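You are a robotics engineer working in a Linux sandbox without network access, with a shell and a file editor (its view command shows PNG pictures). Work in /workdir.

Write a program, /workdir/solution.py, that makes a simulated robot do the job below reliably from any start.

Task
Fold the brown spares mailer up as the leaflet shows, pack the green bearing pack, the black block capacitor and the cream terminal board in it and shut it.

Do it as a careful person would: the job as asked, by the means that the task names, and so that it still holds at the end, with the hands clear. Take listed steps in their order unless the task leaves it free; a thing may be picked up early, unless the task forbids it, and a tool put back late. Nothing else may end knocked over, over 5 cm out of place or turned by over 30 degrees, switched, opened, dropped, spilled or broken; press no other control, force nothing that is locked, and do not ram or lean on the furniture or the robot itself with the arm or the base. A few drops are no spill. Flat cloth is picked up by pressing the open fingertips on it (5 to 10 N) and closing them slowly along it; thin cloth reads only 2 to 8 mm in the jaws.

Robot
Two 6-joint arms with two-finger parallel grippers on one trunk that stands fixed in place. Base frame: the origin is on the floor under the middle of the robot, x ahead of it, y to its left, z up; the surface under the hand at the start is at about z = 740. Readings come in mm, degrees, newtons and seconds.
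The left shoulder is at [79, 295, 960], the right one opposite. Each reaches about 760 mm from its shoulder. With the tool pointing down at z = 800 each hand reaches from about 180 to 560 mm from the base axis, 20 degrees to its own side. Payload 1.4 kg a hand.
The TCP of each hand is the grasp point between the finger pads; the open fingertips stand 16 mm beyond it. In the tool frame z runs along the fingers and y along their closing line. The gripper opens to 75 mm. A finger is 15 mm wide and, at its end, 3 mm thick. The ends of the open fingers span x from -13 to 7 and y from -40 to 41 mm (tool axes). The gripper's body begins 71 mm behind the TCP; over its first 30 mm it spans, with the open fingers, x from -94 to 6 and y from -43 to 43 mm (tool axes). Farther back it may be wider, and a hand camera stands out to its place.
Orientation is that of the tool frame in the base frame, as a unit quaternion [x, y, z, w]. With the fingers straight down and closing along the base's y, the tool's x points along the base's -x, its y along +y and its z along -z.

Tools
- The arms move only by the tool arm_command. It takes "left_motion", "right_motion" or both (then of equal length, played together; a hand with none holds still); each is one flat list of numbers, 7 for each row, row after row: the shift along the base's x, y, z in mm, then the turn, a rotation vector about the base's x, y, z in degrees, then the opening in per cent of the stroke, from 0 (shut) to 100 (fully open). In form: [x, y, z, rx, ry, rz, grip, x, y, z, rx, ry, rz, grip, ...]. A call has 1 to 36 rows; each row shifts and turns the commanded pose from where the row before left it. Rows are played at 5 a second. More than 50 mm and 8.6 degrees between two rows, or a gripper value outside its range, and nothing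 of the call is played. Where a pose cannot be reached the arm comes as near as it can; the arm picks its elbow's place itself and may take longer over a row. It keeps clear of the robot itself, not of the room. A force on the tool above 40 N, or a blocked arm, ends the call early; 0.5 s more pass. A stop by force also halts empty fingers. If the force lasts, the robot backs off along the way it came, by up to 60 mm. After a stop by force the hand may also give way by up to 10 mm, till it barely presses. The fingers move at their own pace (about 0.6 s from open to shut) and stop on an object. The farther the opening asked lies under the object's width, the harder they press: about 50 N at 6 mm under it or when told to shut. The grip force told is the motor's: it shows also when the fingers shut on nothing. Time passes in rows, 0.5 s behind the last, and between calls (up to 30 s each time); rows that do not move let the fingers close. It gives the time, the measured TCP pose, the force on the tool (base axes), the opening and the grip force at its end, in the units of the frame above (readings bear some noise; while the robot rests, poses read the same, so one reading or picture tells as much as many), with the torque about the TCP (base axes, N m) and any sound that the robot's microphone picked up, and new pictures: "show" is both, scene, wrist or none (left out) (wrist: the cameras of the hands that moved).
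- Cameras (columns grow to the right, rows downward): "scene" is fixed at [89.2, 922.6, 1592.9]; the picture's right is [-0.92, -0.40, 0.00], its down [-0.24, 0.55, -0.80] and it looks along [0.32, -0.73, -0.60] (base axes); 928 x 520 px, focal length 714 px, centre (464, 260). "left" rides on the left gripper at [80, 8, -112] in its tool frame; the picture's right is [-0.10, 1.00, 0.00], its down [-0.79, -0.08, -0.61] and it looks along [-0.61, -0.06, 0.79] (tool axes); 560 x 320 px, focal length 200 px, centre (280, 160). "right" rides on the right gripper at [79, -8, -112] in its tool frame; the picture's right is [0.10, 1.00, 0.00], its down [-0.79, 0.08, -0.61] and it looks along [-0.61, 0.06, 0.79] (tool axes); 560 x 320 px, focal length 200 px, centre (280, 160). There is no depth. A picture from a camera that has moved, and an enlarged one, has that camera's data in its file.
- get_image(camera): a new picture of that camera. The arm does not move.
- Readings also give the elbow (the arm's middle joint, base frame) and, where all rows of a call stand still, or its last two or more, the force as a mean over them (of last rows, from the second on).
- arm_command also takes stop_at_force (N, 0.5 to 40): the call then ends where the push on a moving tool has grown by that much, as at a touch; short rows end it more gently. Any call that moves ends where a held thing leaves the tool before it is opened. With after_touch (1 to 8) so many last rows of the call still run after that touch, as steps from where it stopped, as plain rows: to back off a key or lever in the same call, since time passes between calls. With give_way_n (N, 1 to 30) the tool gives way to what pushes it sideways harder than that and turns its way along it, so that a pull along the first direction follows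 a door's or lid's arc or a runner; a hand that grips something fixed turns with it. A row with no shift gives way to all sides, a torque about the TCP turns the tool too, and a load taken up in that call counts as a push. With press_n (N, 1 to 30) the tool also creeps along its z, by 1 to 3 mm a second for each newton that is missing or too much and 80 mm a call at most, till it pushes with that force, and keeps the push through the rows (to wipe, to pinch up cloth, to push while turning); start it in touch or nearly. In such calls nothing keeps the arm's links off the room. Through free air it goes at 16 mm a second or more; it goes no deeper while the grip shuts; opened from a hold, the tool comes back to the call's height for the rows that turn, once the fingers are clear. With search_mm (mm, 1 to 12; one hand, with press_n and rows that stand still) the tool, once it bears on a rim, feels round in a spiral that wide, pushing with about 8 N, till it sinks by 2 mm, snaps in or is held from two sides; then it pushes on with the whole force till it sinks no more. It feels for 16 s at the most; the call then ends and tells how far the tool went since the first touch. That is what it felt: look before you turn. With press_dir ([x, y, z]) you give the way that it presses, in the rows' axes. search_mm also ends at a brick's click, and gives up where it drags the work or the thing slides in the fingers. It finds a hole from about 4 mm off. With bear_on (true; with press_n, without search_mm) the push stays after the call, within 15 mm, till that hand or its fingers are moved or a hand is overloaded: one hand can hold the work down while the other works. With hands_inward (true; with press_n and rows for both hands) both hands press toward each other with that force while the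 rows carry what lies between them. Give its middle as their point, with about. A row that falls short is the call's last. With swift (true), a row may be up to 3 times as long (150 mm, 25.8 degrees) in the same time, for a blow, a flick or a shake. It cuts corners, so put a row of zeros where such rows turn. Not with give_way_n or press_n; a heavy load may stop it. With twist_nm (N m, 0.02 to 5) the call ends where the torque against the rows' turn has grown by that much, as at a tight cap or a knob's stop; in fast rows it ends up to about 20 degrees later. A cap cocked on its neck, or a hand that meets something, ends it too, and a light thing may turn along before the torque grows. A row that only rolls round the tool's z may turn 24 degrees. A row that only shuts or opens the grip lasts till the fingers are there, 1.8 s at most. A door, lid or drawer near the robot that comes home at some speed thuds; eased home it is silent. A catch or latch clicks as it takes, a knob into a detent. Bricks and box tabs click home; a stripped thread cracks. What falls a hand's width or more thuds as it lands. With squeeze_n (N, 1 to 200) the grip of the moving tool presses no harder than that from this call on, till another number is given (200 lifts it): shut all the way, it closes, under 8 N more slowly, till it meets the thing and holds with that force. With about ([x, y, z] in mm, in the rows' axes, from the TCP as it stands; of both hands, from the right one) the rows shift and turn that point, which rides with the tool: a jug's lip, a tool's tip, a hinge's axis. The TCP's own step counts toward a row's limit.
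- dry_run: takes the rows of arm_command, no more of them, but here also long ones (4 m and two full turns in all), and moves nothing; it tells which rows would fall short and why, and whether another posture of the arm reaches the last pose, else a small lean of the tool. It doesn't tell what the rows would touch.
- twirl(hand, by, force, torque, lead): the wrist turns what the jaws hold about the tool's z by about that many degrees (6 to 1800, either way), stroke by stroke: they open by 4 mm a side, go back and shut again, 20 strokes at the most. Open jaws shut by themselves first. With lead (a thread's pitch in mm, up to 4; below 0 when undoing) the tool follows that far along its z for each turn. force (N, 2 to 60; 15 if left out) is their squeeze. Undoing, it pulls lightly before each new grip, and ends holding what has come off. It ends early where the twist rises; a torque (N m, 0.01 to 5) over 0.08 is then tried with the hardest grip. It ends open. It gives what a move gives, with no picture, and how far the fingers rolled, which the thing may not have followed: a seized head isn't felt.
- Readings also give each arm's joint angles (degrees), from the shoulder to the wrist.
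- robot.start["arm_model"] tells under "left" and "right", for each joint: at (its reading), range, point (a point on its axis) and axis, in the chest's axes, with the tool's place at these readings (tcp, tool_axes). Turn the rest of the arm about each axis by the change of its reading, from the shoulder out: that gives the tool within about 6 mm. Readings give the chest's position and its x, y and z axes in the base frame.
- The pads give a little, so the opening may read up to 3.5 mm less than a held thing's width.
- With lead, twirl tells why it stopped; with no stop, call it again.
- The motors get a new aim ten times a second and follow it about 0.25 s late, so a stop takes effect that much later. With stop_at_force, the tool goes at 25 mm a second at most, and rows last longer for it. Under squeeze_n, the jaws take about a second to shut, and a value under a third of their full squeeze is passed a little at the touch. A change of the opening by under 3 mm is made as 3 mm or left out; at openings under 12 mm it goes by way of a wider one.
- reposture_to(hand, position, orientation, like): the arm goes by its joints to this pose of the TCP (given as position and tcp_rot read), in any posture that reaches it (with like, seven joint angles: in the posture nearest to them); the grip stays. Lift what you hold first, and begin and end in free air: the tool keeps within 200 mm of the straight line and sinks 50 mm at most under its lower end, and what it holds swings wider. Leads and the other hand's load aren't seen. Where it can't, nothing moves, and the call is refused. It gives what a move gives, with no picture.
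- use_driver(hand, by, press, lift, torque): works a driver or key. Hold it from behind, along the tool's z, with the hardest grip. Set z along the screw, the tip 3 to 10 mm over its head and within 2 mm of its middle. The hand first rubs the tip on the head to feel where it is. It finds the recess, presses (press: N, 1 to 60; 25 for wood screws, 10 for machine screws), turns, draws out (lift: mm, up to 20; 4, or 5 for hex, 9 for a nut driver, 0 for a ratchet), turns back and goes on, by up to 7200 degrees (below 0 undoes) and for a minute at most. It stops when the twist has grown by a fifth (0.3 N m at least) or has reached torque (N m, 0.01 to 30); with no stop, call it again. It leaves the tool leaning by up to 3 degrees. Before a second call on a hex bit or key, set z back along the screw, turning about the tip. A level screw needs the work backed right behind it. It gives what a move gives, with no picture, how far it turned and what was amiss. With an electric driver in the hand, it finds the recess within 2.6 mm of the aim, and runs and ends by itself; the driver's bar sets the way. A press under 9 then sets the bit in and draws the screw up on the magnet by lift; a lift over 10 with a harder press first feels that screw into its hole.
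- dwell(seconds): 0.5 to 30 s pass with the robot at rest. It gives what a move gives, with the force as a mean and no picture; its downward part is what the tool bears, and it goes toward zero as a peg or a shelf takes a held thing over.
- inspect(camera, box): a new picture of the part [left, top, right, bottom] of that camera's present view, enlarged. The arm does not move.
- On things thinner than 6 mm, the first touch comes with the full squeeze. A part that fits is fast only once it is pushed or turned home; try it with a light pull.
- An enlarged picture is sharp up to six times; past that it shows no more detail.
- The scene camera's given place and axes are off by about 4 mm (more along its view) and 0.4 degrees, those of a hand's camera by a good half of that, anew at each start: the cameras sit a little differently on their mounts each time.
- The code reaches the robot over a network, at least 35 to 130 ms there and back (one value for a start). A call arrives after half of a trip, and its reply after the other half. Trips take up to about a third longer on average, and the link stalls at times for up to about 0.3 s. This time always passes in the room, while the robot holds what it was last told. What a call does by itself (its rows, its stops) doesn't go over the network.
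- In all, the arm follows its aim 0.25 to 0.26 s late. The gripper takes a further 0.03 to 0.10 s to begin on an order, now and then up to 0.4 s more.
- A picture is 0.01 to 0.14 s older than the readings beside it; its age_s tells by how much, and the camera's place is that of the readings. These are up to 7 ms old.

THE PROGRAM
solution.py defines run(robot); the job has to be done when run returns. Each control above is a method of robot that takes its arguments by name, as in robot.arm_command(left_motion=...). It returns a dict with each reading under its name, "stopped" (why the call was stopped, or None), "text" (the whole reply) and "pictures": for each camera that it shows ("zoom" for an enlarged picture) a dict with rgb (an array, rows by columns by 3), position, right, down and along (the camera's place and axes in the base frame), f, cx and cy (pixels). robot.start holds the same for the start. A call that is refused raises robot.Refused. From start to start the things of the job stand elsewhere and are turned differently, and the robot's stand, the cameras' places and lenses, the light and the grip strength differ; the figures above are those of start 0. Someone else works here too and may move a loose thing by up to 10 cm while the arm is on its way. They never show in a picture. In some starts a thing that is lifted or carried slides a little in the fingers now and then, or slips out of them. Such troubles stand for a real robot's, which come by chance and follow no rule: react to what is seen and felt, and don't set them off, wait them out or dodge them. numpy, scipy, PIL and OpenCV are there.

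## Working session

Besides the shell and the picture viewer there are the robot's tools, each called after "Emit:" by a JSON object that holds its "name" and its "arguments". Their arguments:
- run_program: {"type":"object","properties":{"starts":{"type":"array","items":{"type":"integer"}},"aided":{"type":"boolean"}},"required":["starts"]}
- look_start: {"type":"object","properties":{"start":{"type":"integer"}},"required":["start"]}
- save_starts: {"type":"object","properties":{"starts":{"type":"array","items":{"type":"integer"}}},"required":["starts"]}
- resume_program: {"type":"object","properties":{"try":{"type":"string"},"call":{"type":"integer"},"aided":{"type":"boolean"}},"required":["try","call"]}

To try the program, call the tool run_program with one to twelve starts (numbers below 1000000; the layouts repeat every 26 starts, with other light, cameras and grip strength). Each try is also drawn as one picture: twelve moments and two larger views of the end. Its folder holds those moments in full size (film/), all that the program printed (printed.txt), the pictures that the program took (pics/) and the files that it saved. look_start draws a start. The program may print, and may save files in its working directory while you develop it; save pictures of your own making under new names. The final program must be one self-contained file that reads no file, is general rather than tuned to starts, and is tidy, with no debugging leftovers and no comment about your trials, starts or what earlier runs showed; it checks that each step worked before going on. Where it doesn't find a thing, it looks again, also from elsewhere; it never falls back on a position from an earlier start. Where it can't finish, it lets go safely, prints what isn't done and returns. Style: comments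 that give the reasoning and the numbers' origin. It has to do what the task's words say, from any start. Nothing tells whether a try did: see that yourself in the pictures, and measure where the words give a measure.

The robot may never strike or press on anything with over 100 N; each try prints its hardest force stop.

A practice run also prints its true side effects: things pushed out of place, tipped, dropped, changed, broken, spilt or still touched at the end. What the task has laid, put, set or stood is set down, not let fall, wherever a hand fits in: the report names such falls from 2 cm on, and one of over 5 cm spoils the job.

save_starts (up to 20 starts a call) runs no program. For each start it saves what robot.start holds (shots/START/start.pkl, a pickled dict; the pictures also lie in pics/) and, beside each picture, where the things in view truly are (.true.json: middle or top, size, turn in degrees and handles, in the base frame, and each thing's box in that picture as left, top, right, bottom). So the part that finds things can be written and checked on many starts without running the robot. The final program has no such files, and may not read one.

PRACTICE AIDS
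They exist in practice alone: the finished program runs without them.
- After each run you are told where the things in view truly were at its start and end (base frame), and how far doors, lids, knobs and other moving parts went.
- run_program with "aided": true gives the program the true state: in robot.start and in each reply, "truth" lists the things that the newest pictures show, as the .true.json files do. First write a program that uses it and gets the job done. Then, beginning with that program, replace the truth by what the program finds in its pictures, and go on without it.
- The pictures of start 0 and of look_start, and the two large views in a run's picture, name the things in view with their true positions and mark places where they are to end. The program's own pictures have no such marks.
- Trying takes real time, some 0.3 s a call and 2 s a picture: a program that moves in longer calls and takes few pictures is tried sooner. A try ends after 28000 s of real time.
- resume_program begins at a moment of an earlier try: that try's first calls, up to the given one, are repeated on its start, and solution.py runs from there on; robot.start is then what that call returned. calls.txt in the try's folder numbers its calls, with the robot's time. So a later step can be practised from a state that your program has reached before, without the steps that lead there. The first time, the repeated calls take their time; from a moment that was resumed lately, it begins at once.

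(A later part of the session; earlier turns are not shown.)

```bash
cd /workdir; cat src/l_walls.py
```

```text
# ------------------------------------------------- the front and back walls, and their ears


class WallFolder(Folder):
    def walls(self):
        """The front wall is prised first, since the hand that does it needs the room over the back
        wall. The back wall has no rim of its own: it is raised by a wing of the lid."""
        self.fold({"front wall": (16, 9)}, self.prise_front, self.right)
        arm = min(self.arms, key=lambda arm: np.linalg.norm(self.box.frame(arm).at(100, 174, 0) - arm.points[0]))
        self.wing_hand = arm
        save(self, 'prised')  #d
        self.fold({SIDES[arm.side] + "lid wing": (17, 9)}, self.prise_wing, arm)
        save(self, 'wing')  #d
        self.fold({"back wall": (27, 19)}, self.lift_lid, arm)
        self.fold({"back wall": (80, 65)}, self.crease_back, arm)
        save(self, 'back')  #d
        # Bent right over, the front wall splays its ears on the side panels.
        self.fold({"front wall": (88, 80)}, self.crease_front, self.right,
                  also={side + "front ear": -18 for side in SIDES.values()})
        save(self, 'walls')  #d

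    def prise_front(self, arm, effort):
        self.prise(arm, (45, -WALL), -Y, 57.8, 34 + 2 * effort, effort)

    def prise_wing(self, arm, effort):
        self.prise(arm, (WING, 174), X, 48.8, 30 + 2 * effort, effort)

    def lift_lid(self, arm, effort):
        """Pinch the prised wing and carry the lid up about the back wall's crease, which keeps
        some 27 of those 60 degrees."""
        f = self.box.frame(arm)
        axes = f.aim((-cos(35) * cos(26), cos(35) * sin(26), -sin(35)), -Y)
        hinge, line = f.at(0, WALL, CARD / 2), np.cross(f.way(0, 1, 0), Z)
        pinch = f.at(WING + 22 * cos(38), 178, CARD / 2 + 22 * sin(38))

        def carry(angle, push):
            arm.to(hinge + turn(line, angle) @ (pinch - hinge), turn(line, 0.85 * angle) @ axes,
                   push=turn(line, angle) @ Z * push, speed=100)

        self.hold(self.other(arm), 10, -3, (-0.4, 0.3, -1), X)
        self.slip_under(arm, f.at(138, 174, 0), f.at(104, 178, 0), axes, drag=0.5, gap=36)
        arm.to(pinch, gap=0, speed=30).wait(4)
        self.play(squeeze_n=20)
        self.probe(arm, 'wing held')  #d
        for angle in np.linspace(0, 60 + 2 * effort, 7)[1:]:
            carry(angle, 2)
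        arm.wait(5)
        self.probe(arm, 'lifted')  #d
        for angle in (50, 40, 30):
            carry(angle, 0)
        self.play()
        arm.wait(3, 30).back(55)
        self.play(squeeze_n=200)
        self.release(arm)

    def crease_back(self, arm, effort):
        """The shut fingers come in from the side under the lid and sweep it upright. Then they drop
        below the lid's crease and bend the wall alone over the base."""
        f = self.box.frame(arm)
        top, low = 140 + 3 * effort, min(self.box.angles["back wall"], 80) - 14

        def pose(angle, radius, x, rise, bearing):
            """The fingertips 6 mm behind the wall at this angle; rise and bearing are the hand's."""
            p = f.at(x, WALL + radius * cos(angle) + 6 * sin(angle), CARD / 2 + radius * sin(angle) - 6 * cos(angle))
            return p, f.aim((-cos(rise) * cos(bearing), cos(rise) * sin(bearing), -sin(rise)), -Y)

        self.hold(self.other(arm), 10, -3, (-0.15, 0.85, -1), X)
        entry, axes = pose(low, 78, 165, 27, 10)
        arm.swing(entry + f.way(15, 0, 50), axes, 0).to(entry)
        self.settle(arm, 2.5)
        arm.to(*pose(low, 78, 100, 27, 10)).to(*pose(low + 1, 76, 62, 27, 10))
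        for angle, *rest in ((30, 74, 62, 25, 6), (48, 73, 64, 23, 0), (66, 72, 66, 22, -5),
                             (84, 70, 66, 22, -8), (88, 42, 66, 22, -8)):
            if angle > low:
                arm.to(*pose(angle, *rest), push=2 * f.way(0, -sin(angle), cos(angle)))
        for angle in np.linspace(100, top, 6):
            arm.to(*pose(angle, 44, 66, 26, 0), push=angle / 30 * f.way(0, -sin(angle), cos(angle)))
        self.insist(arm, 8)
        for angle in np.linspace(top, 68, 5)[1:]:
            arm.to(*pose(angle, 40, 66, 22, 0))
        arm.to(by=f.way(85, 0, 15))
        self.release(arm)

    def crease_front(self, arm, effort):
        """The shut fingertips lift the prised wall by its rim and bend it over the base."""
        f, x = self.box.frame(arm), 40
        now, top = self.box.angles["front wall"], 149 + min(effort, 3)

        def axes(angle):
            """The hand leans out of the way of the wall and of the holding hand."""
            return f.aim((-np.interp(angle, [30, 100], [0.2, 0.7]), np.interp(angle, [20, 75], [0.52, 0.85]), -1), X)

        def arc(angle, radius):
            return f.at(x, -WALL - radius * cos(angle) - 5 * sin(angle),
                        CARD / 2 + radius * sin(angle) - 5 * cos(angle))

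        self.hold(self.other(arm), 25, 16, (-0.7, 0.16, -1), X, 20)
        if now < 40:
            self.slip_under(arm, f.at(x, -121, 0), f.at(x, -112, 0), axes(0), drag=0)
            # The wall's angle, and the fingertips' y and z while its rim rides on them.
            for angle, y, z in ((20, -111.5, 9), (32, -107.5, 20), (45, -99, 31), (60, -86, 41),
                                (75, -73, 47), (90, -61, 49)):
                square, along = f.way(0, sin(angle), cos(angle)), f.way(0, cos(angle), -sin(angle))
                arm.to(f.at(x, y, z), axes(angle), speed=60,
                       push=(2.2 + angle / 35) * square + max(0, 1.5 - angle / 50) * along)
            self.probe(arm, 'upright')  #d
        else:
            arm.swing(arc(now - 15, 42) + f.way(0, -15, 60), axes(now - 15), 0).to(arc(now - 15, 42))
            self.settle(arm, 3)
        for angle in np.r_[np.arange(now, 95, 12) if now >= 40 else [], np.linspace(102, top, 5)]:
            force = np.clip((angle - now) / 10, 0, 5)
            arm.to(arc(angle, 46 if now < 40 else 42), axes(angle), push=force * f.way(0, sin(angle), cos(angle)))
        self.insist(arm, 9)
        for angle in np.linspace(top, 70, 5)[1:]:
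            arm.to(arc(angle, 44))
        self.release(arm)

    def hold_inside(self, holder):
        """Over a side wall that is up, the hand stands straighter to keep its body off it."""
        up = self.box.angles[SIDES[holder.side] + "outer wall"] > 25
        self.hold(holder, 20 if up else 28, -8, (-0.1 if up else -0.3, 0.52, -1), -Y)

    def fold_ears(self, arm, effort):
        """The hand comes down well out to the side, clear of the lid and its wing."""
        f = self.box.frame(arm)
        self.hold_inside(self.other(arm))
        arm.swing(f.at(215, 0, 75), f.aim((-cos(21), 0.1, -sin(21)), -Y), 0)
        for end, ear in ((1, "back ear"), (-1, "front ear")):
            if self.box.angles[SIDES[arm.side] + ear] < 68:
                self.fold_ear(arm, end)
        self.release(arm)

    def fold_ear(self, arm, end):
        """Sweep the back (1) or the front (-1) ear round to 155 degrees, which leaves it at 86. The
        fingertips keep well over its lower edge, which rises where its wall leans, and sink at the
        end, so that their friction draws the wall upright."""
        f = self.box.frame(arm)
        bearing = 16 if end > 0 else 5
        axes = f.aim((-cos(21) * cos(bearing), cos(21) * sin(bearing), -sin(21)), -Y)

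        def arc(angle, radius=38):
            return f.at(EAR + radius * cos(angle) + 8 * sin(angle),
                        end * (WALL - radius * sin(angle) + 8 * cos(angle)),
                        np.interp(angle, [0, 90, 155], [34, 33, 22]))

        start = arc(-36, 44)
        arm.to(start + f.way(50, 0, 10), axes, speed=160).to(start + f.way(35, 0, 0))
        self.settle(arm, 3)
        arm.to(start)
        for angle in np.linspace(0, 155, 9):
            arm.to(arc(angle), push=angle / 200 * f.way(-sin(angle), -end * cos(angle), 0))
        self.insist(arm, 5)
        for angle in (130, 105, 80):
            arm.to(arc(angle))
        arm.to(by=f.way(60, 0, 10))
```

```bash
cd /workdir; cat src/a_base.py src/b_arm.py
```

```text
"""Fold the spares mailer as its leaflet shows, pack the three parts and shut it.

Units are mm, degrees and newtons. The mailer's own frame has its origin on the table under the
middle of the base panel, x to the right, y toward the lid and z up.
"""
import copy
import re
from contextlib import suppress
from itertools import product

import cv2
import numpy as np
from scipy.optimize import least_squares, lsq_linear
from scipy.spatial.transform import Rotation

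X, Y, Z = np.eye(3)
TABLE = 740.0
CARD = 3.0

# Hues as (log red/green, log green/blue), less the table's, which takes out a camera's colour cast,
# and how far pixels of that hue scatter about it.
BARE = (0.02, 0), (0.22, 0.11)
BROWN = (0.51, 0.17), (0.2, 0.17)
GREEN = (-0.3, 0.3), (0.4, 0.2)
PALE_GREEN = (0, 0.14), (0.22, 0.1)
GREY = (0.32, -0.08), (0.2, 0.11)
CREAM = (0.35, 0.05), (0.16, 0.1)
BRASS = (0.55, 0.65), (0.25, 0.45)


class Stuck(Exception):
    """A step can't be completed."""


def unit(v):
    return np.asarray(v, float) / np.linalg.norm(v)


def cos(angle):
    return np.cos(np.radians(angle))


def sin(angle):
    return np.sin(np.radians(angle))


def wrap(angle, period=360):
    return (angle + period / 2) % period - period / 2


def heading(angle):
    """A way in the table's plane as a complex number, as places in that plane often are here."""
    return np.exp(1j * np.radians(angle))


def turn(axis, angle):
    """Matrix of a turn about a unit axis."""
    x, y, z = axis
    cross = np.array([[0, -z, y], [z, 0, -x], [-y, x, 0]])
    return np.eye(3) + sin(angle) * cross + (1 - cos(angle)) * cross @ cross


def rotvec(matrix):
    return Rotation.from_matrix(matrix).as_rotvec(degrees=True)


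def spin(vector):
    return Rotation.from_rotvec(vector, degrees=True).as_matrix()


def attitude(along, camera):
    """Tool axes with the fingers pointing `along` and the camera's side (the fingers' straight
    edge, tool x) as near to `camera` as that allows."""
    z = unit(along)
    y = unit(np.cross(z, camera))
    return np.column_stack([np.cross(y, z), y, z])


def camera_axes(picture):
    given = np.column_stack([picture["right"], picture["down"], picture["along"]])
    return Rotation.from_matrix(given).as_matrix()

# ------------------------------------------------------------------------------------- the arms

JOINTS = [0, 1, 3, 4, 5, 6]     # the readings list a seventh joint, which is fixed
TIP = np.array([0, 0, 16.0])    # the fingertips' middle, from the TCP
OPEN = 75.0
# Each joint is a spring toward its aim, in N m per radian, and lags by its friction, in degrees
# when it moves down or up its range. Both were identified from aims against readings.
STIFFNESS = np.array([80, 80, 80, 10, 10, 10.0])
FRICTION = np.array([[-0.45, -1.65, -0.75, -1.1, -0.8, -0.8], [0.45, 1.15, 0.85, 0.8, 0.8, 0.8]])
# What the motors' readings don't show, identified with the hand cameras: a link trails its motor by
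# the gear's play, and sags by so many degrees for each 100 mm of lever that the hand's weight has.
PLAY = np.array([0.15, 0.05, 0.04, 0.09, 0.08, 0.07])
SAG = np.array([0, 0.12, 0.13, 0.39, 0.70, 0.27])
HAND_MIDDLE = np.array([-35, 0, -95.0])
# A finger's outline in the tool's axes, from its tip: its back edge (its straight edge is at x = 5),
# its thickness and z. Measured on pictures, like the gripper's body and the camera's cube.
FINGER = [(-8, 2.5, 0), (-33, 7, -31), (-61, 18, -59), (-95, 23, -69), (-95, 23, -80)]
BODY = np.array([(x, y, z) for x in (-97, 4) for y in (-43, 43) for z in (-117, -87)])
CAMERA = np.array([(x, y, z) for x in (70, 96) for y in (-20, 20) for z in (-147, -121)])
WRIST = np.array([(x, y, z) for x in (-75, -15) for y in (-30, 30) for z in range(-260, -116, 24)])
STAND = (180, 880)      # the front and the top of the plate that carries the arms, with 10 mm to spare


def fingers(gap, margin=0):
    return [np.array([(x, side * y, z + margin) for back, thick, z in FINGER for x in (back - margin, 5 + margin)
                      for y in (gap / 2 - margin, gap / 2 + thick + margin)]) for side in (-1, 1)]


class OutOfReach(Stuck):
    pass


class Stopped(Stuck):
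    pass


def lowest(axes):
    """How far the lowest corner of the shut fingertips lies below their middle."""
    return -min(axes[2] @ [x, y, 0] for x in (-8, 5) for y in (-2.5, 2.5))


class Arm:
    """One arm: its kinematics, its calibration and the rows that it has yet to play.

    All poses are those of the fingertips' middle. The joints are soft, so a pose is turned into
    joint angles, the lag of friction and the give under a wanted push are added to these, and the
    pose that this gives is what the robot is told.
    """

    def __init__(self, start, name):
        self.name = name
        self.side = 1 if name == "right" else -1
        model = start["arm_model"][name]
        chest = np.array([0, 0, round(start["chest position"][2], -1)])
        self.at = np.array(model["at"])[JOINTS]
        self.low, self.high = np.array(model["range"])[JOINTS].T + [[1], [-1]]
        self.points = np.array(model["point"])[JOINTS] + chest
        self.axes = np.array([unit(model["axis"][j]) for j in JOINTS])
        self.tcp = np.array(model["tcp"]) + chest
        self.tool = Rotation.from_matrix(np.array(model["tool_axes"]).T).as_matrix()
        self.offset = np.zeros(6)       # true joint angles less their readings
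        self.shift = np.zeros(3)        # true place of the arm's foot less the model's
        self.tilt = np.zeros(2)         # true turn of the foot about x and y
        self.mount = np.zeros(6)        # true place and turn of the camera, in its own axes
        self.friction = FRICTION.copy()
        self.gap, self.heading = OPEN, np.zeros(6)
        self.source = None      # the pose in which it took up the part that it holds
        self.read(start)
        self.restart()
        (p, axes, _), picture = self.chain(self.told, TIP), start["pictures"][name]
        self.lens = axes.T @ (picture["position"] - p), axes.T @ camera_axes(picture)

    def restart(self):
        """Take the measured posture as the commanded one."""
        self.sent, self.heading = self.told, np.zeros(6)
        self.cancel()

    def cancel(self):
        """Drop the queued rows."""
        self.aim, self.wanted, self.push, self.rows = self.sent, self.q, np.zeros(6), []

    def read(self, reply):
        """Joint angles are told to 0.1 degree; the TCP's position (0.1 mm) sharpens them."""
        q = np.array(reply[self.name + "_joint angles"])[JOINTS]
        p, _, jacobian = self.chain(q)
        system = np.vstack([np.eye(6) / 0.04, np.radians(jacobian[:3]) / 0.1])
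        miss = np.r_[np.zeros(6), (reply[self.name + "_position"] - p) / 0.1]
        self.told = q + np.linalg.lstsq(system, miss, rcond=None)[0]
        self.q = self.told - PLAY * self.heading
        self.opening = reply[self.name + "_finger_gap"]

    def chain(self, q, point=np.zeros(3)):
        """Position, axes and Jacobian of a point of the tool in the robot's own model."""
        axes, origin = np.eye(3), np.zeros(3)
        pivots, lines = [], []
        for pivot, axis, angle in zip(self.points, self.axes, q - self.at):
            pivots.append(axes @ pivot + origin)
            lines.append(axes @ axis)
            axes = axes @ turn(axis, angle)
            origin = pivots[-1] - axes @ pivot
        p = axes @ (self.tcp + self.tool @ point) + origin
        lines = np.array(lines)
        return p, axes @ self.tool, np.vstack([np.cross(lines, p - pivots).T, lines.T])

    def true_chain(self, q):
        """The fingertips' position, axes and Jacobian with all the arm's errors allowed for."""
        lever = -self.chain(q, HAND_MIDDLE)[2][2]
        p, axes, jacobian = self.chain(q + self.offset + SAG * lever / 100, TIP)
        foot, tilt = self.points[0], turn(X, self.tilt[0]) @ turn(Y, self.tilt[1])
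        return foot + self.shift + tilt @ (p - foot), tilt @ axes, jacobian

    def pose(self, q=None):
        """Where the fingertips truly are in this posture (the present one if none)."""
        return self.true_chain(self.q if q is None else q)[:2]

    def camera(self, q=None):
        """The true place and axes of this hand's camera."""
        (p, axes), (place, lens) = self.pose(q), self.lens
        return p + axes @ (place + lens @ self.mount[:3]), axes @ lens @ spin(self.mount[3:])

    def hand(self):
        """The fingers and the gripper's body as they stand now, each by its corners."""
        p, axes = self.pose()
        return [p + solid @ axes.T for solid in (*fingers(self.opening, 1.5), BODY, WRIST)]

    def solve(self, p, axes, q=None, spare=2, lax=12):
        """The posture in which the fingertips truly have this pose, or None. Every joint keeps some
        degrees to spare for friction and pushing; to that end the hand may lean by `lax` degrees."""
        if q is None:
            out = p - self.points[0]
            q = np.array([np.degrees(np.arctan2(out[1], out[0])), 30, 90, 45, 90, 0.0])
        low, high, weight = self.low + spare, self.high - spare, np.repeat([1, 25], 3)
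        low[2] = 26 + spare     # the elbow is straight at 14 degrees, and can't be steered near there
        for count in range(30):
            here, now, jacobian = self.true_chain(q)
            miss = np.r_[p - here, np.radians(rotvec(axes @ now.T))]
            system = np.vstack([jacobian * weight[:, None], (1 + count / 2) * np.eye(6)]) * np.pi / 180
            bounds = np.clip([low - q, high - q], [[-25], [-24]], [[24], [25]])
            step = lsq_linear(system, np.r_[weight * miss, np.zeros(6)], bounds, "bvls").x
            if np.abs(step).max() < 0.02:
                break
            q = q + step
        return q if np.linalg.norm(miss[:3]) < 1 and np.degrees(np.linalg.norm(miss[3:])) < lax else None

    def reaches(self, p, axes, spare=4):
        """Whether the hand takes just this pose with ease, and is clear of the robot's stand in it."""
        hand = p + np.vstack([BODY, CAMERA, WRIST]) @ axes.T
        if (hand[:, [0, 2]] < STAND).all(1).any():
            return False
        return self.solve(p, axes, spare=spare, lax=0.5) is not None

    def give(self, q, push):
        """How far the aim must lead the joints for a force and moment (N mm) at the fingertips."""
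        jacobian = self.chain(q + self.offset, TIP)[2]
        return np.degrees(jacobian.T @ push / 1000 / STIFFNESS)

    def firmest(self):
        """The hardest push down in the posture last queued. Where the joints trail their aims by
        13 degrees in all, the robot stops the arm as blocked; a quarter less is safe."""
        return 9.8 / np.linalg.norm(self.give(self.wanted, np.r_[Z, 0, 0, 0]))

    def digs(self, p, axes, way):
        """How much the arm's give lowers fingertips that are dragged this way along the table, for
        each mm that the same force would press them down. Near 1 they jam."""
        q = self.solve(p, axes)
        down = self.chain(q + self.offset, TIP)[2][2]
        return (down @ self.give(q, np.r_[way, 0, 0, 0])) / (down @ self.give(q, np.r_[Z, 0, 0, 0]))

    def step(self, q, push):
        """Queue one posture; a joint that moves is led by its friction."""
        change = q - self.wanted
        moves = np.abs(change) > np.where(np.sign(change) == self.heading, 0, 0.15)
        self.heading = np.where(moves, np.sign(change), self.heading)
        self.wanted = np.where(moves, q, self.wanted)
        lag = np.where(self.heading > 0, self.friction[1], self.friction[0]) * (self.heading != 0)
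        self.push = push
        self.command(self.wanted + lag + self.give(q, push))

    def split(self, first, last, gap):
        """The rows from one aim to the next, within a row's limits of 50 mm and 8.6 degrees."""
        (p0, axes0, _), (p1, axes1, _) = self.chain(first), self.chain(last)
        size = max(np.linalg.norm(p1 - p0) / 46, np.linalg.norm(rotvec(axes1 @ axes0.T)) / 8)
        return [(between, gap) for between in np.linspace(first, last, int(size) + 2)[1:]]

    def command(self, aim):
        aim = np.clip(aim, self.low, self.high)
        self.rows += self.split(self.aim, aim, self.gap)
        self.aim = aim

    def motion(self, count):
        """The next rows in the robot's form: shifts and turns from the last commanded pose."""
        flat = []
        for aim, gap in self.wait(count - len(self.rows)).rows[:count]:
            (p0, axes0, _), (p1, axes1, _) = self.chain(self.sent), self.chain(aim)
            flat += [*(p1 - p0), *rotvec(axes1 @ axes0.T), np.clip(gap / OPEN, 0, 1) * 100]
            self.sent = aim
        return [float(v) for v in flat]

    def resume(self):
        """Lead from the measured posture back to the queued rows."""
        self.sent = self.told
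        self.rows[:1] = self.split(self.told, *(self.rows or [(self.aim, self.gap)])[0])

    def to(self, p=None, axes=None, gap=None, push=(0, 0, 0), speed=120, by=0):
        """Queue a straight move to a pose (or `by` a shift), ending with that push."""
        p0, axes0 = self.pose(self.wanted)
        p = (p0 if p is None else p) + by
        twist = np.zeros(3) if axes is None else rotvec(axes @ axes0.T)
        push0, push = self.push, np.r_[push, 0, 0, 0][:6]
        self.gap = self.gap if gap is None else gap
        count = 1 + int(max(np.linalg.norm(p - p0) * 5 / speed, np.linalg.norm(twist) / 7,
                            np.linalg.norm((push - push0)[:3]) / 4))
        for part in np.arange(1, count + 1) / count:
            q = self.solve(p0 + (p - p0) * part, spin(twist * part) @ axes0, self.wanted)
            if q is None:
                raise OutOfReach(f"the {self.name} hand can't reach {np.round(p)}")
            self.step(q, push0 + (push - push0) * part)
        return self

    def swing(self, p, axes, gap=None):
        """Queue a move by the joints, for free air: it never runs into a joint's limit."""
        goal = self.solve(p, axes)
        if goal is None:
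            raise OutOfReach(f"the {self.name} hand can't reach {np.round(p)}")
        return self.posture(goal, gap)

    def posture(self, goal, gap=None):
        """Queue a move to these joint angles that doesn't dip on its way."""
        self.gap = self.gap if gap is None else gap
        (p0, axes0), (p, axes) = self.pose(self.wanted), self.pose(np.array(goal))
        count = 1 + int(max(np.linalg.norm(p - p0) / 40, np.linalg.norm(rotvec(axes @ axes0.T)) / 7,
                            np.abs(goal - self.wanted).max() / 9))
        for q, height in zip(np.linspace(self.wanted, goal, count + 1)[1:],
                             np.linspace(p0[2], p[2], count + 1)[1:]):
            here, now = self.pose(q)
            raised = self.solve(np.r_[here[:2], height], now, q) if here[2] < height - 3 else None
            self.step(q if raised is None else raised, np.zeros(6))
        return self

    def back(self, distance, gap=None):
        """Queue a move back along the fingers."""
        return self.to(by=-distance * self.pose(self.wanted)[1][:, 2], gap=gap)

    def wait(self, rows=1, gap=None):
        self.gap = self.gap if gap is None else gap
        self.rows += [(self.aim, self.gap)] * rows
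        return self

    def across(self):
        """How far the fingertips, as last queued, are beyond the line 60 mm short of the middle."""
        return self.side * self.pose(self.wanted)[0][1] + 60

    def miss(self):
        return self.pose(self.wanted)[0] - self.pose()[0]

    def learn_friction(self):
        """At the end of a move in free air a joint's lag is its friction."""
        for joint in np.flatnonzero(self.heading):
            way = self.heading[joint]
            lag = way * np.clip(way * (self.aim[joint] - self.q[joint]), 0.1, 2.8)
            self.friction[int(way > 0), joint] += 0.3 * (lag - self.friction[int(way > 0), joint])

    def correct(self):
        """Queue a nudge against what the fingertips miss. The shoulder and elbow stick most, so
        the lighter joints take the larger share; each one that moves is led by its friction."""
        give = self.give(self.wanted, self.push)
        lag = self.aim - self.q - give
        jacobian = np.radians(self.chain(self.q + self.offset, TIP)[2][:3])
        share = np.array([1, 0.25, 0.5, 1, 1, 0.3])
        shared = jacobian * share
        step = 0.5 * (self.wanted - self.q)
        step += share * np.linalg.solve(shared.T @ shared + 0.05 * np.eye(6),
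                                        shared.T @ (self.miss() - jacobian @ step))
        moves = np.abs(step) * np.linalg.norm(jacobian, axis=0) > 0.35
        lead = np.where(step > 0, self.friction[1], self.friction[0])
        loaded = (np.sign(step) == np.sign(lag)) & (np.abs(lag) > 0.8 * np.abs(lead))
        self.heading = np.where(moves, np.sign(step), self.heading)
        self.command(np.where(moves, self.q + step + np.where(loaded, lag, 0.85 * lead) + give,
                              self.aim))


class Rig:
    """Both arms, and the calls that play their queued rows."""

    def __init__(self, robot):
        self.robot = robot
        self.left, self.right = Arm(robot.start, "left"), Arm(robot.start, "right")
        self.arms = (self.left, self.right)
        self.reply = robot.start
        self.clicks = 0
        self.astray = False     # whether a commanded pose may differ from the one that was sent

    def other(self, arm):
        return self.left if arm is self.right else self.right

    def take(self, reply):
        self.reply = reply
        self.clicks += sum(line.count("click") for line in reply["text"].splitlines() if "heard" in line)
        for arm in self.arms:
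            arm.read(reply)
        return reply

    def meet(self):
        """Let the arm with fewer queued rows wait for the other."""
        count = max(len(arm.rows) for arm in self.arms)
        for arm in self.arms:
            arm.wait(count - len(arm.rows))

    def play(self, **options):
        """Play the queued rows of both arms together, 36 to a call.

        Card that slides between the open jaws counts as a held thing lost. Such a stop drops
        the commanded poses of both arms, so they are taken up again and the rest is played.
        """
        while busy := [arm for arm in self.arms if arm.rows]:
            count = min(36, max(len(arm.rows) for arm in busy))
            motions = {arm.name + "_motion": arm.motion(count) for arm in busy}
            stop = self.take(self.robot.arm_command(**motions, **options))["stopped"]
            self.astray |= bool(stop)
            if stop and "left the tool" not in stop:
                for arm in self.arms:
                    arm.restart()
                raise Stopped(stop)
            row = re.search(r"row (\d+)", stop or "")
            for arm in self.arms:
                del arm.rows[:int(row[1]) - 1 if row else count]
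                if stop:
                    arm.resume()
            short = re.findall(r"short by ([\d.]+) mm and ([\d.]+) degrees", self.reply["text"])
            if any(float(way) > 2 or float(angle) > 1 for way, angle in short):
                self.astray = True
                raise Stopped("an arm fell short of its pose")

    def regain(self, posture):
        """After a stop, go to a posture by the robot's own planner: that sets the commanded poses
        anew. Where it finds no way, the measured poses stand in for them till the next time."""
        with suppress(self.robot.Refused):
            for arm in sorted(self.arms, key=Arm.across, reverse=True) if self.astray else ():
                p, axes, _ = arm.chain(np.array(posture))
                self.take(self.robot.reposture_to(
                    hand=arm.name, position=p.tolist(), like=np.insert(posture, 2, 0).tolist(),
                    orientation=Rotation.from_matrix(axes).as_quat().tolist()))
                arm.sent, arm.heading = np.array(posture, float), np.zeros(6)
                arm.cancel()
            self.astray = False

    def settle(self, arm, within=1.5, tries=3):
        """Play the rows and bring this hand, which is in free air, to where it is wanted."""
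        self.play()
        arm.learn_friction()
        for _ in range(tries):
            if np.linalg.norm(arm.miss()) < within:
                break
            arm.correct()
            self.play()
```

```bash
cd /workdir; cat src/k_fold.py src/m_sides.py
```

```text
# ------------------------------------------------------------------- what all the folds share

# A crease yields at a nearly constant moment, in N mm for each mm of its length. Held for 5 s and
# let go, it keeps 0.57 of the angle that it was bent to. So a panel that has to stand upright by
# itself is first bent to 140 degrees or more.
YIELD = 1.15


class Folder(Placer):
    def fold(self, creases, step, *details, also={}):
        """Do a step, with more effort each time, till the pictures show that it worked. `creases`
        gives the angle that each is expected to keep and the least that will do; `also` tells
        what the step does to others."""
        expected = also | {name: usual for name, (usual, _) in creases.items()}
        for effort in range(5):
            self.recentre(effort)
            self.attempt(step, *details, effort)
            self.look(expected, list(creases))
            if not (short := [name for name, (_, least) in creases.items() if self.box.angles[name] < least]):
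                return
            print('RETRY', short); save(self, f'retry{self.robot.n}')  #d
        raise Stuck(f"the {short[0]} did not stay folded")

    def recentre(self, effort):
        """Bring the mailer back into both hands' reach if it has slid or been moved. After a
        failed try it has to lie twice as near its place."""
        for count in range(3):
            (x, y), angles = self.box.centre, self.box.angles
            slack = 0.5 if effort and not count else 1
            straight = abs(y) < 34 * slack and abs(wrap(self.box.yaw + 90)) < 9 * slack
            if angles["back wall"] < 10 and not (straight and abs(x - self.goal.real) < 25):
                self.place_blank()
            elif angles["back wall"] > 60 > angles["front wall"] and x < HOME - 8:
                self.attempt(self.tow, self.left)
            elif angles["front wall"] > 60 and angles["lid"] < 10 and not (straight and abs(x - HOME - 6) < 16 * slack):
                self.attempt(self.drag, self.left if y > 0 else self.right)
            else:
                return
            self.look()

    def tow(self, arm):
        """Push the mailer away from the robot by the foot of its back wall."""
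        f = self.box.frame(arm)
        axes = f.aim((-0.15, 0.85, -1), X)
        start = f.at(0, 25, CARD + 6) + lowest(axes) * Z
        arm.swing(start + f.way(0, -25, 70), axes, 0).to(start)
        self.settle(arm, 2)
        arm.to(start + f.way(0, 25, 0), speed=50)
        arm.to(by=(HOME + 3 - self.box.centre[0]) * X, push=X, speed=50).wait(1)
        arm.to(by=f.way(0, -15, 8)).to(by=f.way(0, -35, 75))

    def drag(self, arm):
        """Pinch the front wall beside its notch and draw the mailer home."""
        f, home = self.box.frame(arm), Frame((HOME + 2, 0), -90, arm.side)
        along, grip = (-0.3, 0, -1), (38, -WALL - 42 * cos(self.box.angles["front wall"]), 42)
        self.give_room(arm)
        arm.swing(f.at(*grip) + 80 * Z, f.aim(along, X), 40).to(f.at(*grip) + 28 * Z)
        self.settle(arm, 3)
        arm.to(f.at(*grip), speed=60).wait(4, 0)
        self.play(squeeze_n=15)
        arm.to(home.at(38, -WALL, 42), home.aim(along, X), speed=50).wait(2).wait(2, 30).to(by=80 * Z)
        self.play(squeeze_n=200)

    def prise(self, arm, crease, out, width, top, effort, least_lean=0):
        """Start a flap that lies flat on the table, so that a fingertip fits under it.

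        The open jaws straddle it: one fingertip slides on the table up to its rim, the other then
        bears on the card behind the crease. They close gently, and a quick roll about the second,
        up to the angle `top`, carries the rim up by friction. The crease keeps a third of that.
        """
        f = self.box.frame(arm)
        rim = f.at(*crease, 0) + width * f.way(*out)
        out, ahead = f.way(*out), f.way(out[1], out[0], 0)
        behind = OPEN - width

        def across(roll):
            return out * cos(roll) + Z * sin(roll)

        def pose(pivot, roll, lean, gap=OPEN):
            axes = attitude(across(roll - 90) * cos(lean) + ahead * sin(lean), -ahead)
            return pivot + 5 * sin(lean) * Z + across(roll) * gap / 2, axes

        def borne(push, roll, offset):
            """A push that is borne so far inward of the jaws' middle."""
            return np.r_[push, np.cross(-offset * across(roll), push)]

        def outer_tip():
            """How far it is beyond the rim, and over the table."""
            p, axes = arm.pose()
            tip = p + axes[:, 1] * np.sign(axes[:, 1] @ out) * OPEN / 2 - rim
            return tip @ out, tip[2] - 5 * sin(lean)

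        # Rolled back by 7 degrees, the hand lands on its outer fingertip alone, 6 mm off the rim.
        pivot = rim + 6 * out - OPEN * across(-7)
        lean = next((lean for lean in range(least_lean, 41, 5)
                     if all(arm.reaches(*pose(pivot, roll, lean)) for roll in (-7, top))), 40)
        p, axes = pose(pivot, -7, lean)
        arm.swing(p + 50 * Z - 20 * ahead, axes, OPEN).to(p + 8 * Z, speed=80)
        force = min(18 + 2 * min(effort, 2), arm.firmest())
        self.settle(arm)
        arm.to(p - Z, speed=30).to(push=borne(-3 * Z, -7, -OPEN / 2))
        self.play()
        print('lean', lean, 'force %.1f' % force, 'landed %.1f %.1f' % outer_tip())  #d
        down = 2 * Z * (outer_tip()[1] > -3.5)      # else the rim is beyond the table's edge
        for count in range(1, 8):
            if outer_tip()[0] < -1.5:
                break
            arm.to(p - 4 * count * out, push=borne(-down - 2 * out, -7, -OPEN / 2))
            self.play()
        print('slid', count, '%.1f %.1f' % outer_tip())  #d
        pivot = rim + (outer_tip()[0] - OPEN) * out + CARD * Z
        arm.wanted = arm.q
        arm.to(*pose(pivot, -3, lean), push=-4 * Z).to(push=borne(-force * Z, -3, 0.35 * OPEN))
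        self.play()
        arm.wait(4, 68)
        self.play(squeeze_n=0.7 * force)    # any harder, and the inner fingertip slides
        print('gap', arm.opening, 'miss', arm.miss())  #d
        for roll in np.linspace(0, top, 7)[1:]:
            gap = np.sqrt(width ** 2 - (behind * sin(roll)) ** 2) + behind * cos(roll)
            arm.to(*pose(pivot, roll, lean, gap), gap=50, push=borne(-force * Z, roll, gap / 2))
        arm.wait(1)
        self.probe(arm, 'rolled')  #d
        self.play()
        arm.wait(2, OPEN).to().to(by=5 * out + 15 * Z).to(p + 60 * Z - 20 * ahead, axes)
        self.play(squeeze_n=200)

    def press(self, arm, p, axes, force):
        """Queue the shut fingertips down on the card at p."""
        p = p + lowest(axes) * Z
        arm.swing(p + 75 * Z, axes, 0).to(p + 6 * Z).to(p, speed=30)
        arm.to(push=-min(force, arm.firmest()) * Z)

    def hold(self, holder, x, y, along, camera, force=14):
        """The mailer weighs half a newton, and a long crease takes 4 N at its panel's end: one hand
        has to hold the base down while the other folds."""
        f = self.box.frame(holder)
        self.press(holder, f.at(x, y, CARD), f.aim(along, camera), force)

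    def release(self, arm):
        """Queue both hands away from the mailer, the holding one last."""
        holder = self.other(arm)
        self.lift(arm, 130)
        self.meet()
        arm.posture(REST, OPEN)
        holder.to().to(by=90 * unit(Z - holder.pose(holder.wanted)[1][:, 2])).posture(REST, OPEN)

    def slip_under(self, arm, entry, inside, axes, drag=1.5, gap=0):
        """Slide the lower fingertip under a prised flap, from `entry` on the table to `inside`.

        A tilted finger that is pushed along the table digs in, so it feels the table first and
        then keeps 1.5 to 3 mm above it.
        """
        level = lowest(axes) * Z + gap / 2 * axes[:, 1] * np.sign(axes[2, 1])
        arm.swing(entry + level + 55 * Z, axes, gap).to(entry + level + 7 * Z)
        self.settle(arm, 2.5)
        arm.to(entry + level - Z, speed=40).to(push=-4 * Z)
        self.play()
        felt = arm.pose()[0][2] + 0.7 - TABLE - level[2]    # 4 N bend the arm by 0.7 mm unseen
        print('felt %.1f' % felt)  #d
        if -5 < felt < 3.5:     # else the entry lies beyond the table's edge, or the hand on a part
            level += felt * Z
        arm.to(entry + level + 1.5 * Z)
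        self.settle(arm, 1.2)
        arm.to(inside + level + (1.5 + np.linalg.norm(inside - entry) / 20) * Z, speed=50,
               push=drag * unit(inside - entry))
        self.probe(arm, 'under')  #d
        self.play()

    def insist(self, arm, seconds):
        """Push harder till the fingertips are where they are wanted, and stay: a crease that is
        held takes more set."""
        self.play()
        for _ in range(3):
            way = unit(arm.push[:3])
            short = arm.miss() @ way
            if short < 1.8:
                break
            arm.to(push=arm.push[:3] + way * min(3, 0.3 * short))
            self.play()
        self.probe(arm, 'flat')  #d
        self.dwell(seconds)

    def dwell(self, seconds):
        self.play()
        self.take(self.robot.dwell(seconds=seconds))

# ------------------------------------------------------------------------------- the side walls


class SideJaws:
    """A hand at a side wall. Its upper fingertip bears on the inner wall, 38 mm from the crease;
    the lower one later holds the outer wall up. The tilt is the fingers' from upright, outward."""
    Y, RADIUS = -14, 38

    def __init__(self, arm, box):
        self.arm, self.f = arm, box.frame(arm)

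    def at(self, x, z):
        return self.f.at(x, self.Y, z)

    def ray(self, angle):
        """The way of a panel that is folded up so far from flat."""
        return self.f.way(cos(angle), 0, sin(angle))

    def axes(self, tilt):
        """The hand leans toward the robot to keep its body off the lid."""
        lean = np.interp(tilt, [35, 55], [32, 22])
        return self.f.aim((-sin(tilt) * cos(lean), sin(lean), -cos(tilt) * cos(lean)), -Y)

    def contact(self, outer, inner):
        """Where the upper fingertip is with the outer wall at one angle and the inner wall at the
        other to it. Of the two creases between them the one farther from the finger yields first.
        While the inner wall is flatter than the finger, its rim rides on the finger."""
        top, way = outer + np.interp(inner, [0, 50, 120, 150], [0, 16, 75, 92]), outer + inner
        steep, rest = max(way, 42), INNER_END - INNER - self.RADIUS
        return (self.at(OUTER, CARD / 2) + (TOP - OUTER) * self.ray(outer) + (INNER - TOP) * self.ray(top)
                + (self.RADIUS + rest) * self.ray(way) - rest * self.ray(steep) + 3.5 * self.ray(steep - 90))

    def to(self, p, tilt, gap, force=(0, 0, 0), couple=0, shut=False):
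        """Queue the upper fingertip to p, where it pushes with that force."""
        middle = p + gap / 2 * self.ray(-tilt)
        moment = np.cross(p - middle, force) + couple * np.cross(self.ray(0), self.ray(90))
        self.arm.to(middle, self.axes(tilt), 0 if shut else gap, speed=70, push=np.r_[force, moment])

    def between(self, p, lower, force=(0, 0, 0)):
        """The same, with the lower fingertip at a point too."""
        gap = np.linalg.norm(p - lower)
        self.to(p, np.degrees(np.arcsin((p - lower)[2] / gap)), gap, force)

    def straddle(self, p, tilt, x, force, **more):
        """The same, with the lower finger touching the outer wall at x: with its tip or, tilted
        inward, with its face on the wall's top corner."""
        out, _, up = self.f.axes.T @ (self.at(x, 60) - p)
        self.to(p, tilt, out / cos(tilt) if tilt > 0 else out * cos(tilt) - up * sin(tilt), force, **more)


class SideFolder(WallFolder):
    def sides(self):
        """An inner wall is prised only after that side's ears, or the hand would hook it. The side
        whose wing was prised is rolled first, while the back wall still leans that wing out of the way."""
        first, second = self.wing_hand, self.other(self.wing_hand)
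        for arm in (second, first):
            side = SIDES[arm.side]
            self.fold({side + "front ear": (86, 68), side + "back ear": (86, 68)}, self.fold_ears, arm)
            self.fold({side + "inner wall": (11, 7.5)}, self.prise_side, arm)
        save(self, 'ears')  #d
        self.latch_side(first, True)
        save(self, 's1')  #d
        self.latch_side(second, False)
        save(self, 's2')  #d

    def prise_side(self, arm, effort):
        """No farther than 36 degrees, and less under a harder grip, which carries it farther: a crease
        that was bent more would later yield before the one above it, and the tabs would miss their slots."""
        self.prise(arm, (INNER, -10), X, INNER_END - INNER, 36 - 2 * min(effort, 2), effort, least_lean=20)

    def iron_side(self, arm):
        """Stroke a side flat that a failed try has left curled. That takes half of the curl out."""
        f = self.box.frame(arm)
        self.hold_inside(self.other(arm))
        self.press(arm, f.at(110, -12, CARD), f.aim((-0.1, 0.55, -1), -Y), 3)
        arm.to(by=f.way(90, 0, 0), push=f.way(3, 0, -4), speed=40).to(push=-6 * Z)
        self.dwell(8)
        self.release(arm)

    def latch_side(self, arm, first):
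        """Each of the two tabs clicks as it drops into its slot, and the wall then stays upright."""
        side, self.clicks = SIDES[arm.side], 0
        locked = {side + name: angle for name, angle in (
            ("outer wall", 89.5), ("wall top", 82), ("inner wall", 98), ("front ear", 90), ("back ear", 90))}
        for count in range(4):
            outer, top, inner = (self.box.angles[side + name] for name in ("outer wall", "wall top", "inner wall"))
            if count and outer < 25 < top + inner:
                self.attempt(self.iron_side, arm)
                self.look({side + "outer wall": 0, side + "wall top": top / 2, side + "inner wall": inner / 2})
            elif outer < 25 and top + inner < 6 + 2 * count:
                self.fold({side + "inner wall": (11, 7.5)}, self.prise_side, arm)
            self.recentre(count)
            self.attempt(self.roll_side, arm, first)
            self.look(locked | {"front wall": 88, "back wall": 89}, [side + "outer wall"])
            if self.box.angles[side + "outer wall"] > 80 and (self.clicks >= 2 or count >= 2):
                self.box, self.free = self.box.but(locked), self.free - set(locked)
                return
            print('RETRY side', self.clicks); save(self, f'retry{self.robot.n}')  #d
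        raise Stuck(f"the {side}side wall did not latch")

    def roll_side(self, arm, first):
        """The wall's top clears the ears only while the front and back walls are within 5 degrees
        of upright. Till the first side holds them so, the hands have to."""
        holder = self.other(arm)
        self.hold_inside(holder)
        for end, leans in ((1, self.box.angles["back wall"] < 64), (-1, True)):
            if first and leans:
                self.prop(arm, end)
                self.unprop(arm, end)
        self.raise_side(arm)
        self.meet()
        holder.to().back(95)
        if first:
            self.prop(holder, 1)
        else:
            holder.posture(REST, OPEN)
        self.probe(arm, 'propped')  #d
        self.play()
        if arm.miss()[2] > 11.5:    # with no card to bear its push the hand sinks by 15 mm, else by 6
            raise Stopped("the side wall did not come up")
        self.close_side(arm)
        if first:
            self.unprop(holder, 1)
        self.play()
        arm.wait(2, 50).to().back(70)
        self.play(squeeze_n=200)
        self.lift(arm, 130)

    def prop(self, arm, end):
        """Push the back (1) or the front (-1) wall upright, where its ears meet the base."""
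        f = self.box.frame(arm)
        axes = f.aim((-3, 0.1, -1), -Y) if end > 0 else f.aim((-1, 0.5, -1), X - Y)
        if end > 0:     # round the lid's wing, and in under it
            y = WALL + 22 + 42 / np.tan(np.radians(np.clip(self.box.angles["back wall"], 35, 75)))
            arm.swing(f.at(165, 0, 85), axes, 0).to(f.at(165, y + 5, 60)).to(f.at(69, y, 42))
        else:
            arm.swing(f.at(95, -85, 110), axes, 0).to(f.at(69, -85, 42))
        self.settle(arm, 3)
        arm.to(f.at(69, 60 if end > 0 else -64, 42), push=f.way(0, -1.2 * end, 0), speed=60).wait(2)

    def unprop(self, arm, end):
        f = self.box.frame(arm)
        arm.to(f.at(72, end * 85, 42)).to(f.at(165, 95, 70) if end > 0 else f.at(110, -80, 85))

    def raise_side(self, arm):
        """Lift the side by its inner wall while the jaws open, till the outer wall is upright
        against the lower fingertip and the inner wall lies level under the upper one."""
        jaws = SideJaws(arm, self.box)
        if self.box.angles[SIDES[arm.side] + "outer wall"] > 25:    # it has been up before, and stands half rolled
            p, lower = jaws.contact(90, 86), jaws.at(94, 30)
            arm.swing(jaws.at(170, 120), jaws.axes(35), 60)
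            for out, up, inward, down in ((55, 45, 0, 0), (55, 12, 0, 0), (28, 12, 0, 0), (14, 12, 2, 0),
                                          (0, 12, 4, 0), (0, 0, 3, 2)):
                shift = jaws.f.way(out, 0, up)
                jaws.between(p + shift, lower + shift, inward * jaws.ray(180) - down * Z)
            return
        # Tilted any farther, the gripper's body would not clear a part that is parked there.
        self.slip_under(arm, jaws.at(220, 0), jaws.at(196, 0), jaws.axes(49))
        if arm.miss() @ jaws.ray(180) > 12:
            raise Stopped("the fingertip did not get under the inner wall")
        for outer, inner, gap in ((10, 20, 0), (20, 22, 0), (30, 24, 20), (40, 26, 45), (52, 28, 68),
                                  (66, 30, 70), (78, 34, 70)):
            jaws.to(jaws.contact(outer, inner), 56, gap, (1 + outer / 100) * jaws.ray(outer + inner / 2 + 90))
        # The push on the inner wall, square to it, turns from inward to downward.
        for outer, inner, x, z, inward, down in ((90, 36, 108, 34, 2.4, 1.5), (91, 52, 102, 32, 2, 2.5),
                                                 (91, 70, 97, 31, 1.1, 3.3), (90, 86, 94, 30, 0.5, 3.8)):
            jaws.between(jaws.contact(outer, inner), jaws.at(x, z), inward * jaws.ray(180) - down * Z)

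    def close_side(self, arm):
        """Roll the inner wall down and pinch it to the outer one. The tabs would jam on the base,
        so the hand rolls outward as it shuts, which lifts them; rolled inward, it drives them home."""
        jaws = SideJaws(arm, self.box)
        for inner, tilt, x in ((102, 22, 93), (118, 10, 92), (132, 0, 91), (145, -7, 91), (157, -12, 90.5)):
            jaws.straddle(jaws.contact(89, inner), tilt, x, -4.5 * Z)
        self.probe(arm, 'rolled')  #d
        self.play()
        if np.linalg.norm(arm.miss()) > 20:
            raise Stopped("the inner wall does not roll down")
        for x, z, tilt in ((69, 24, -10), (74, 26, -6), (80, 28, 0)):
            jaws.straddle(jaws.at(x, z), tilt, 90, -4 * Z, shut=True)
        arm.wait(3)
        self.play(squeeze_n=22)
        self.probe(arm, 'pinched')  #d
        for z, tilt in ((26.5, -7), (25, -14), (23, -21)):
            jaws.straddle(jaws.at(80, z), tilt, 90, -9 * Z, shut=True, couple=400)
            self.play()
            self.probe(arm, f'down {tilt}')  #d
            if self.clicks >= 2:
                break
        arm.to(arm.pose()[0], jaws.axes(0), push=-2 * Z)
```

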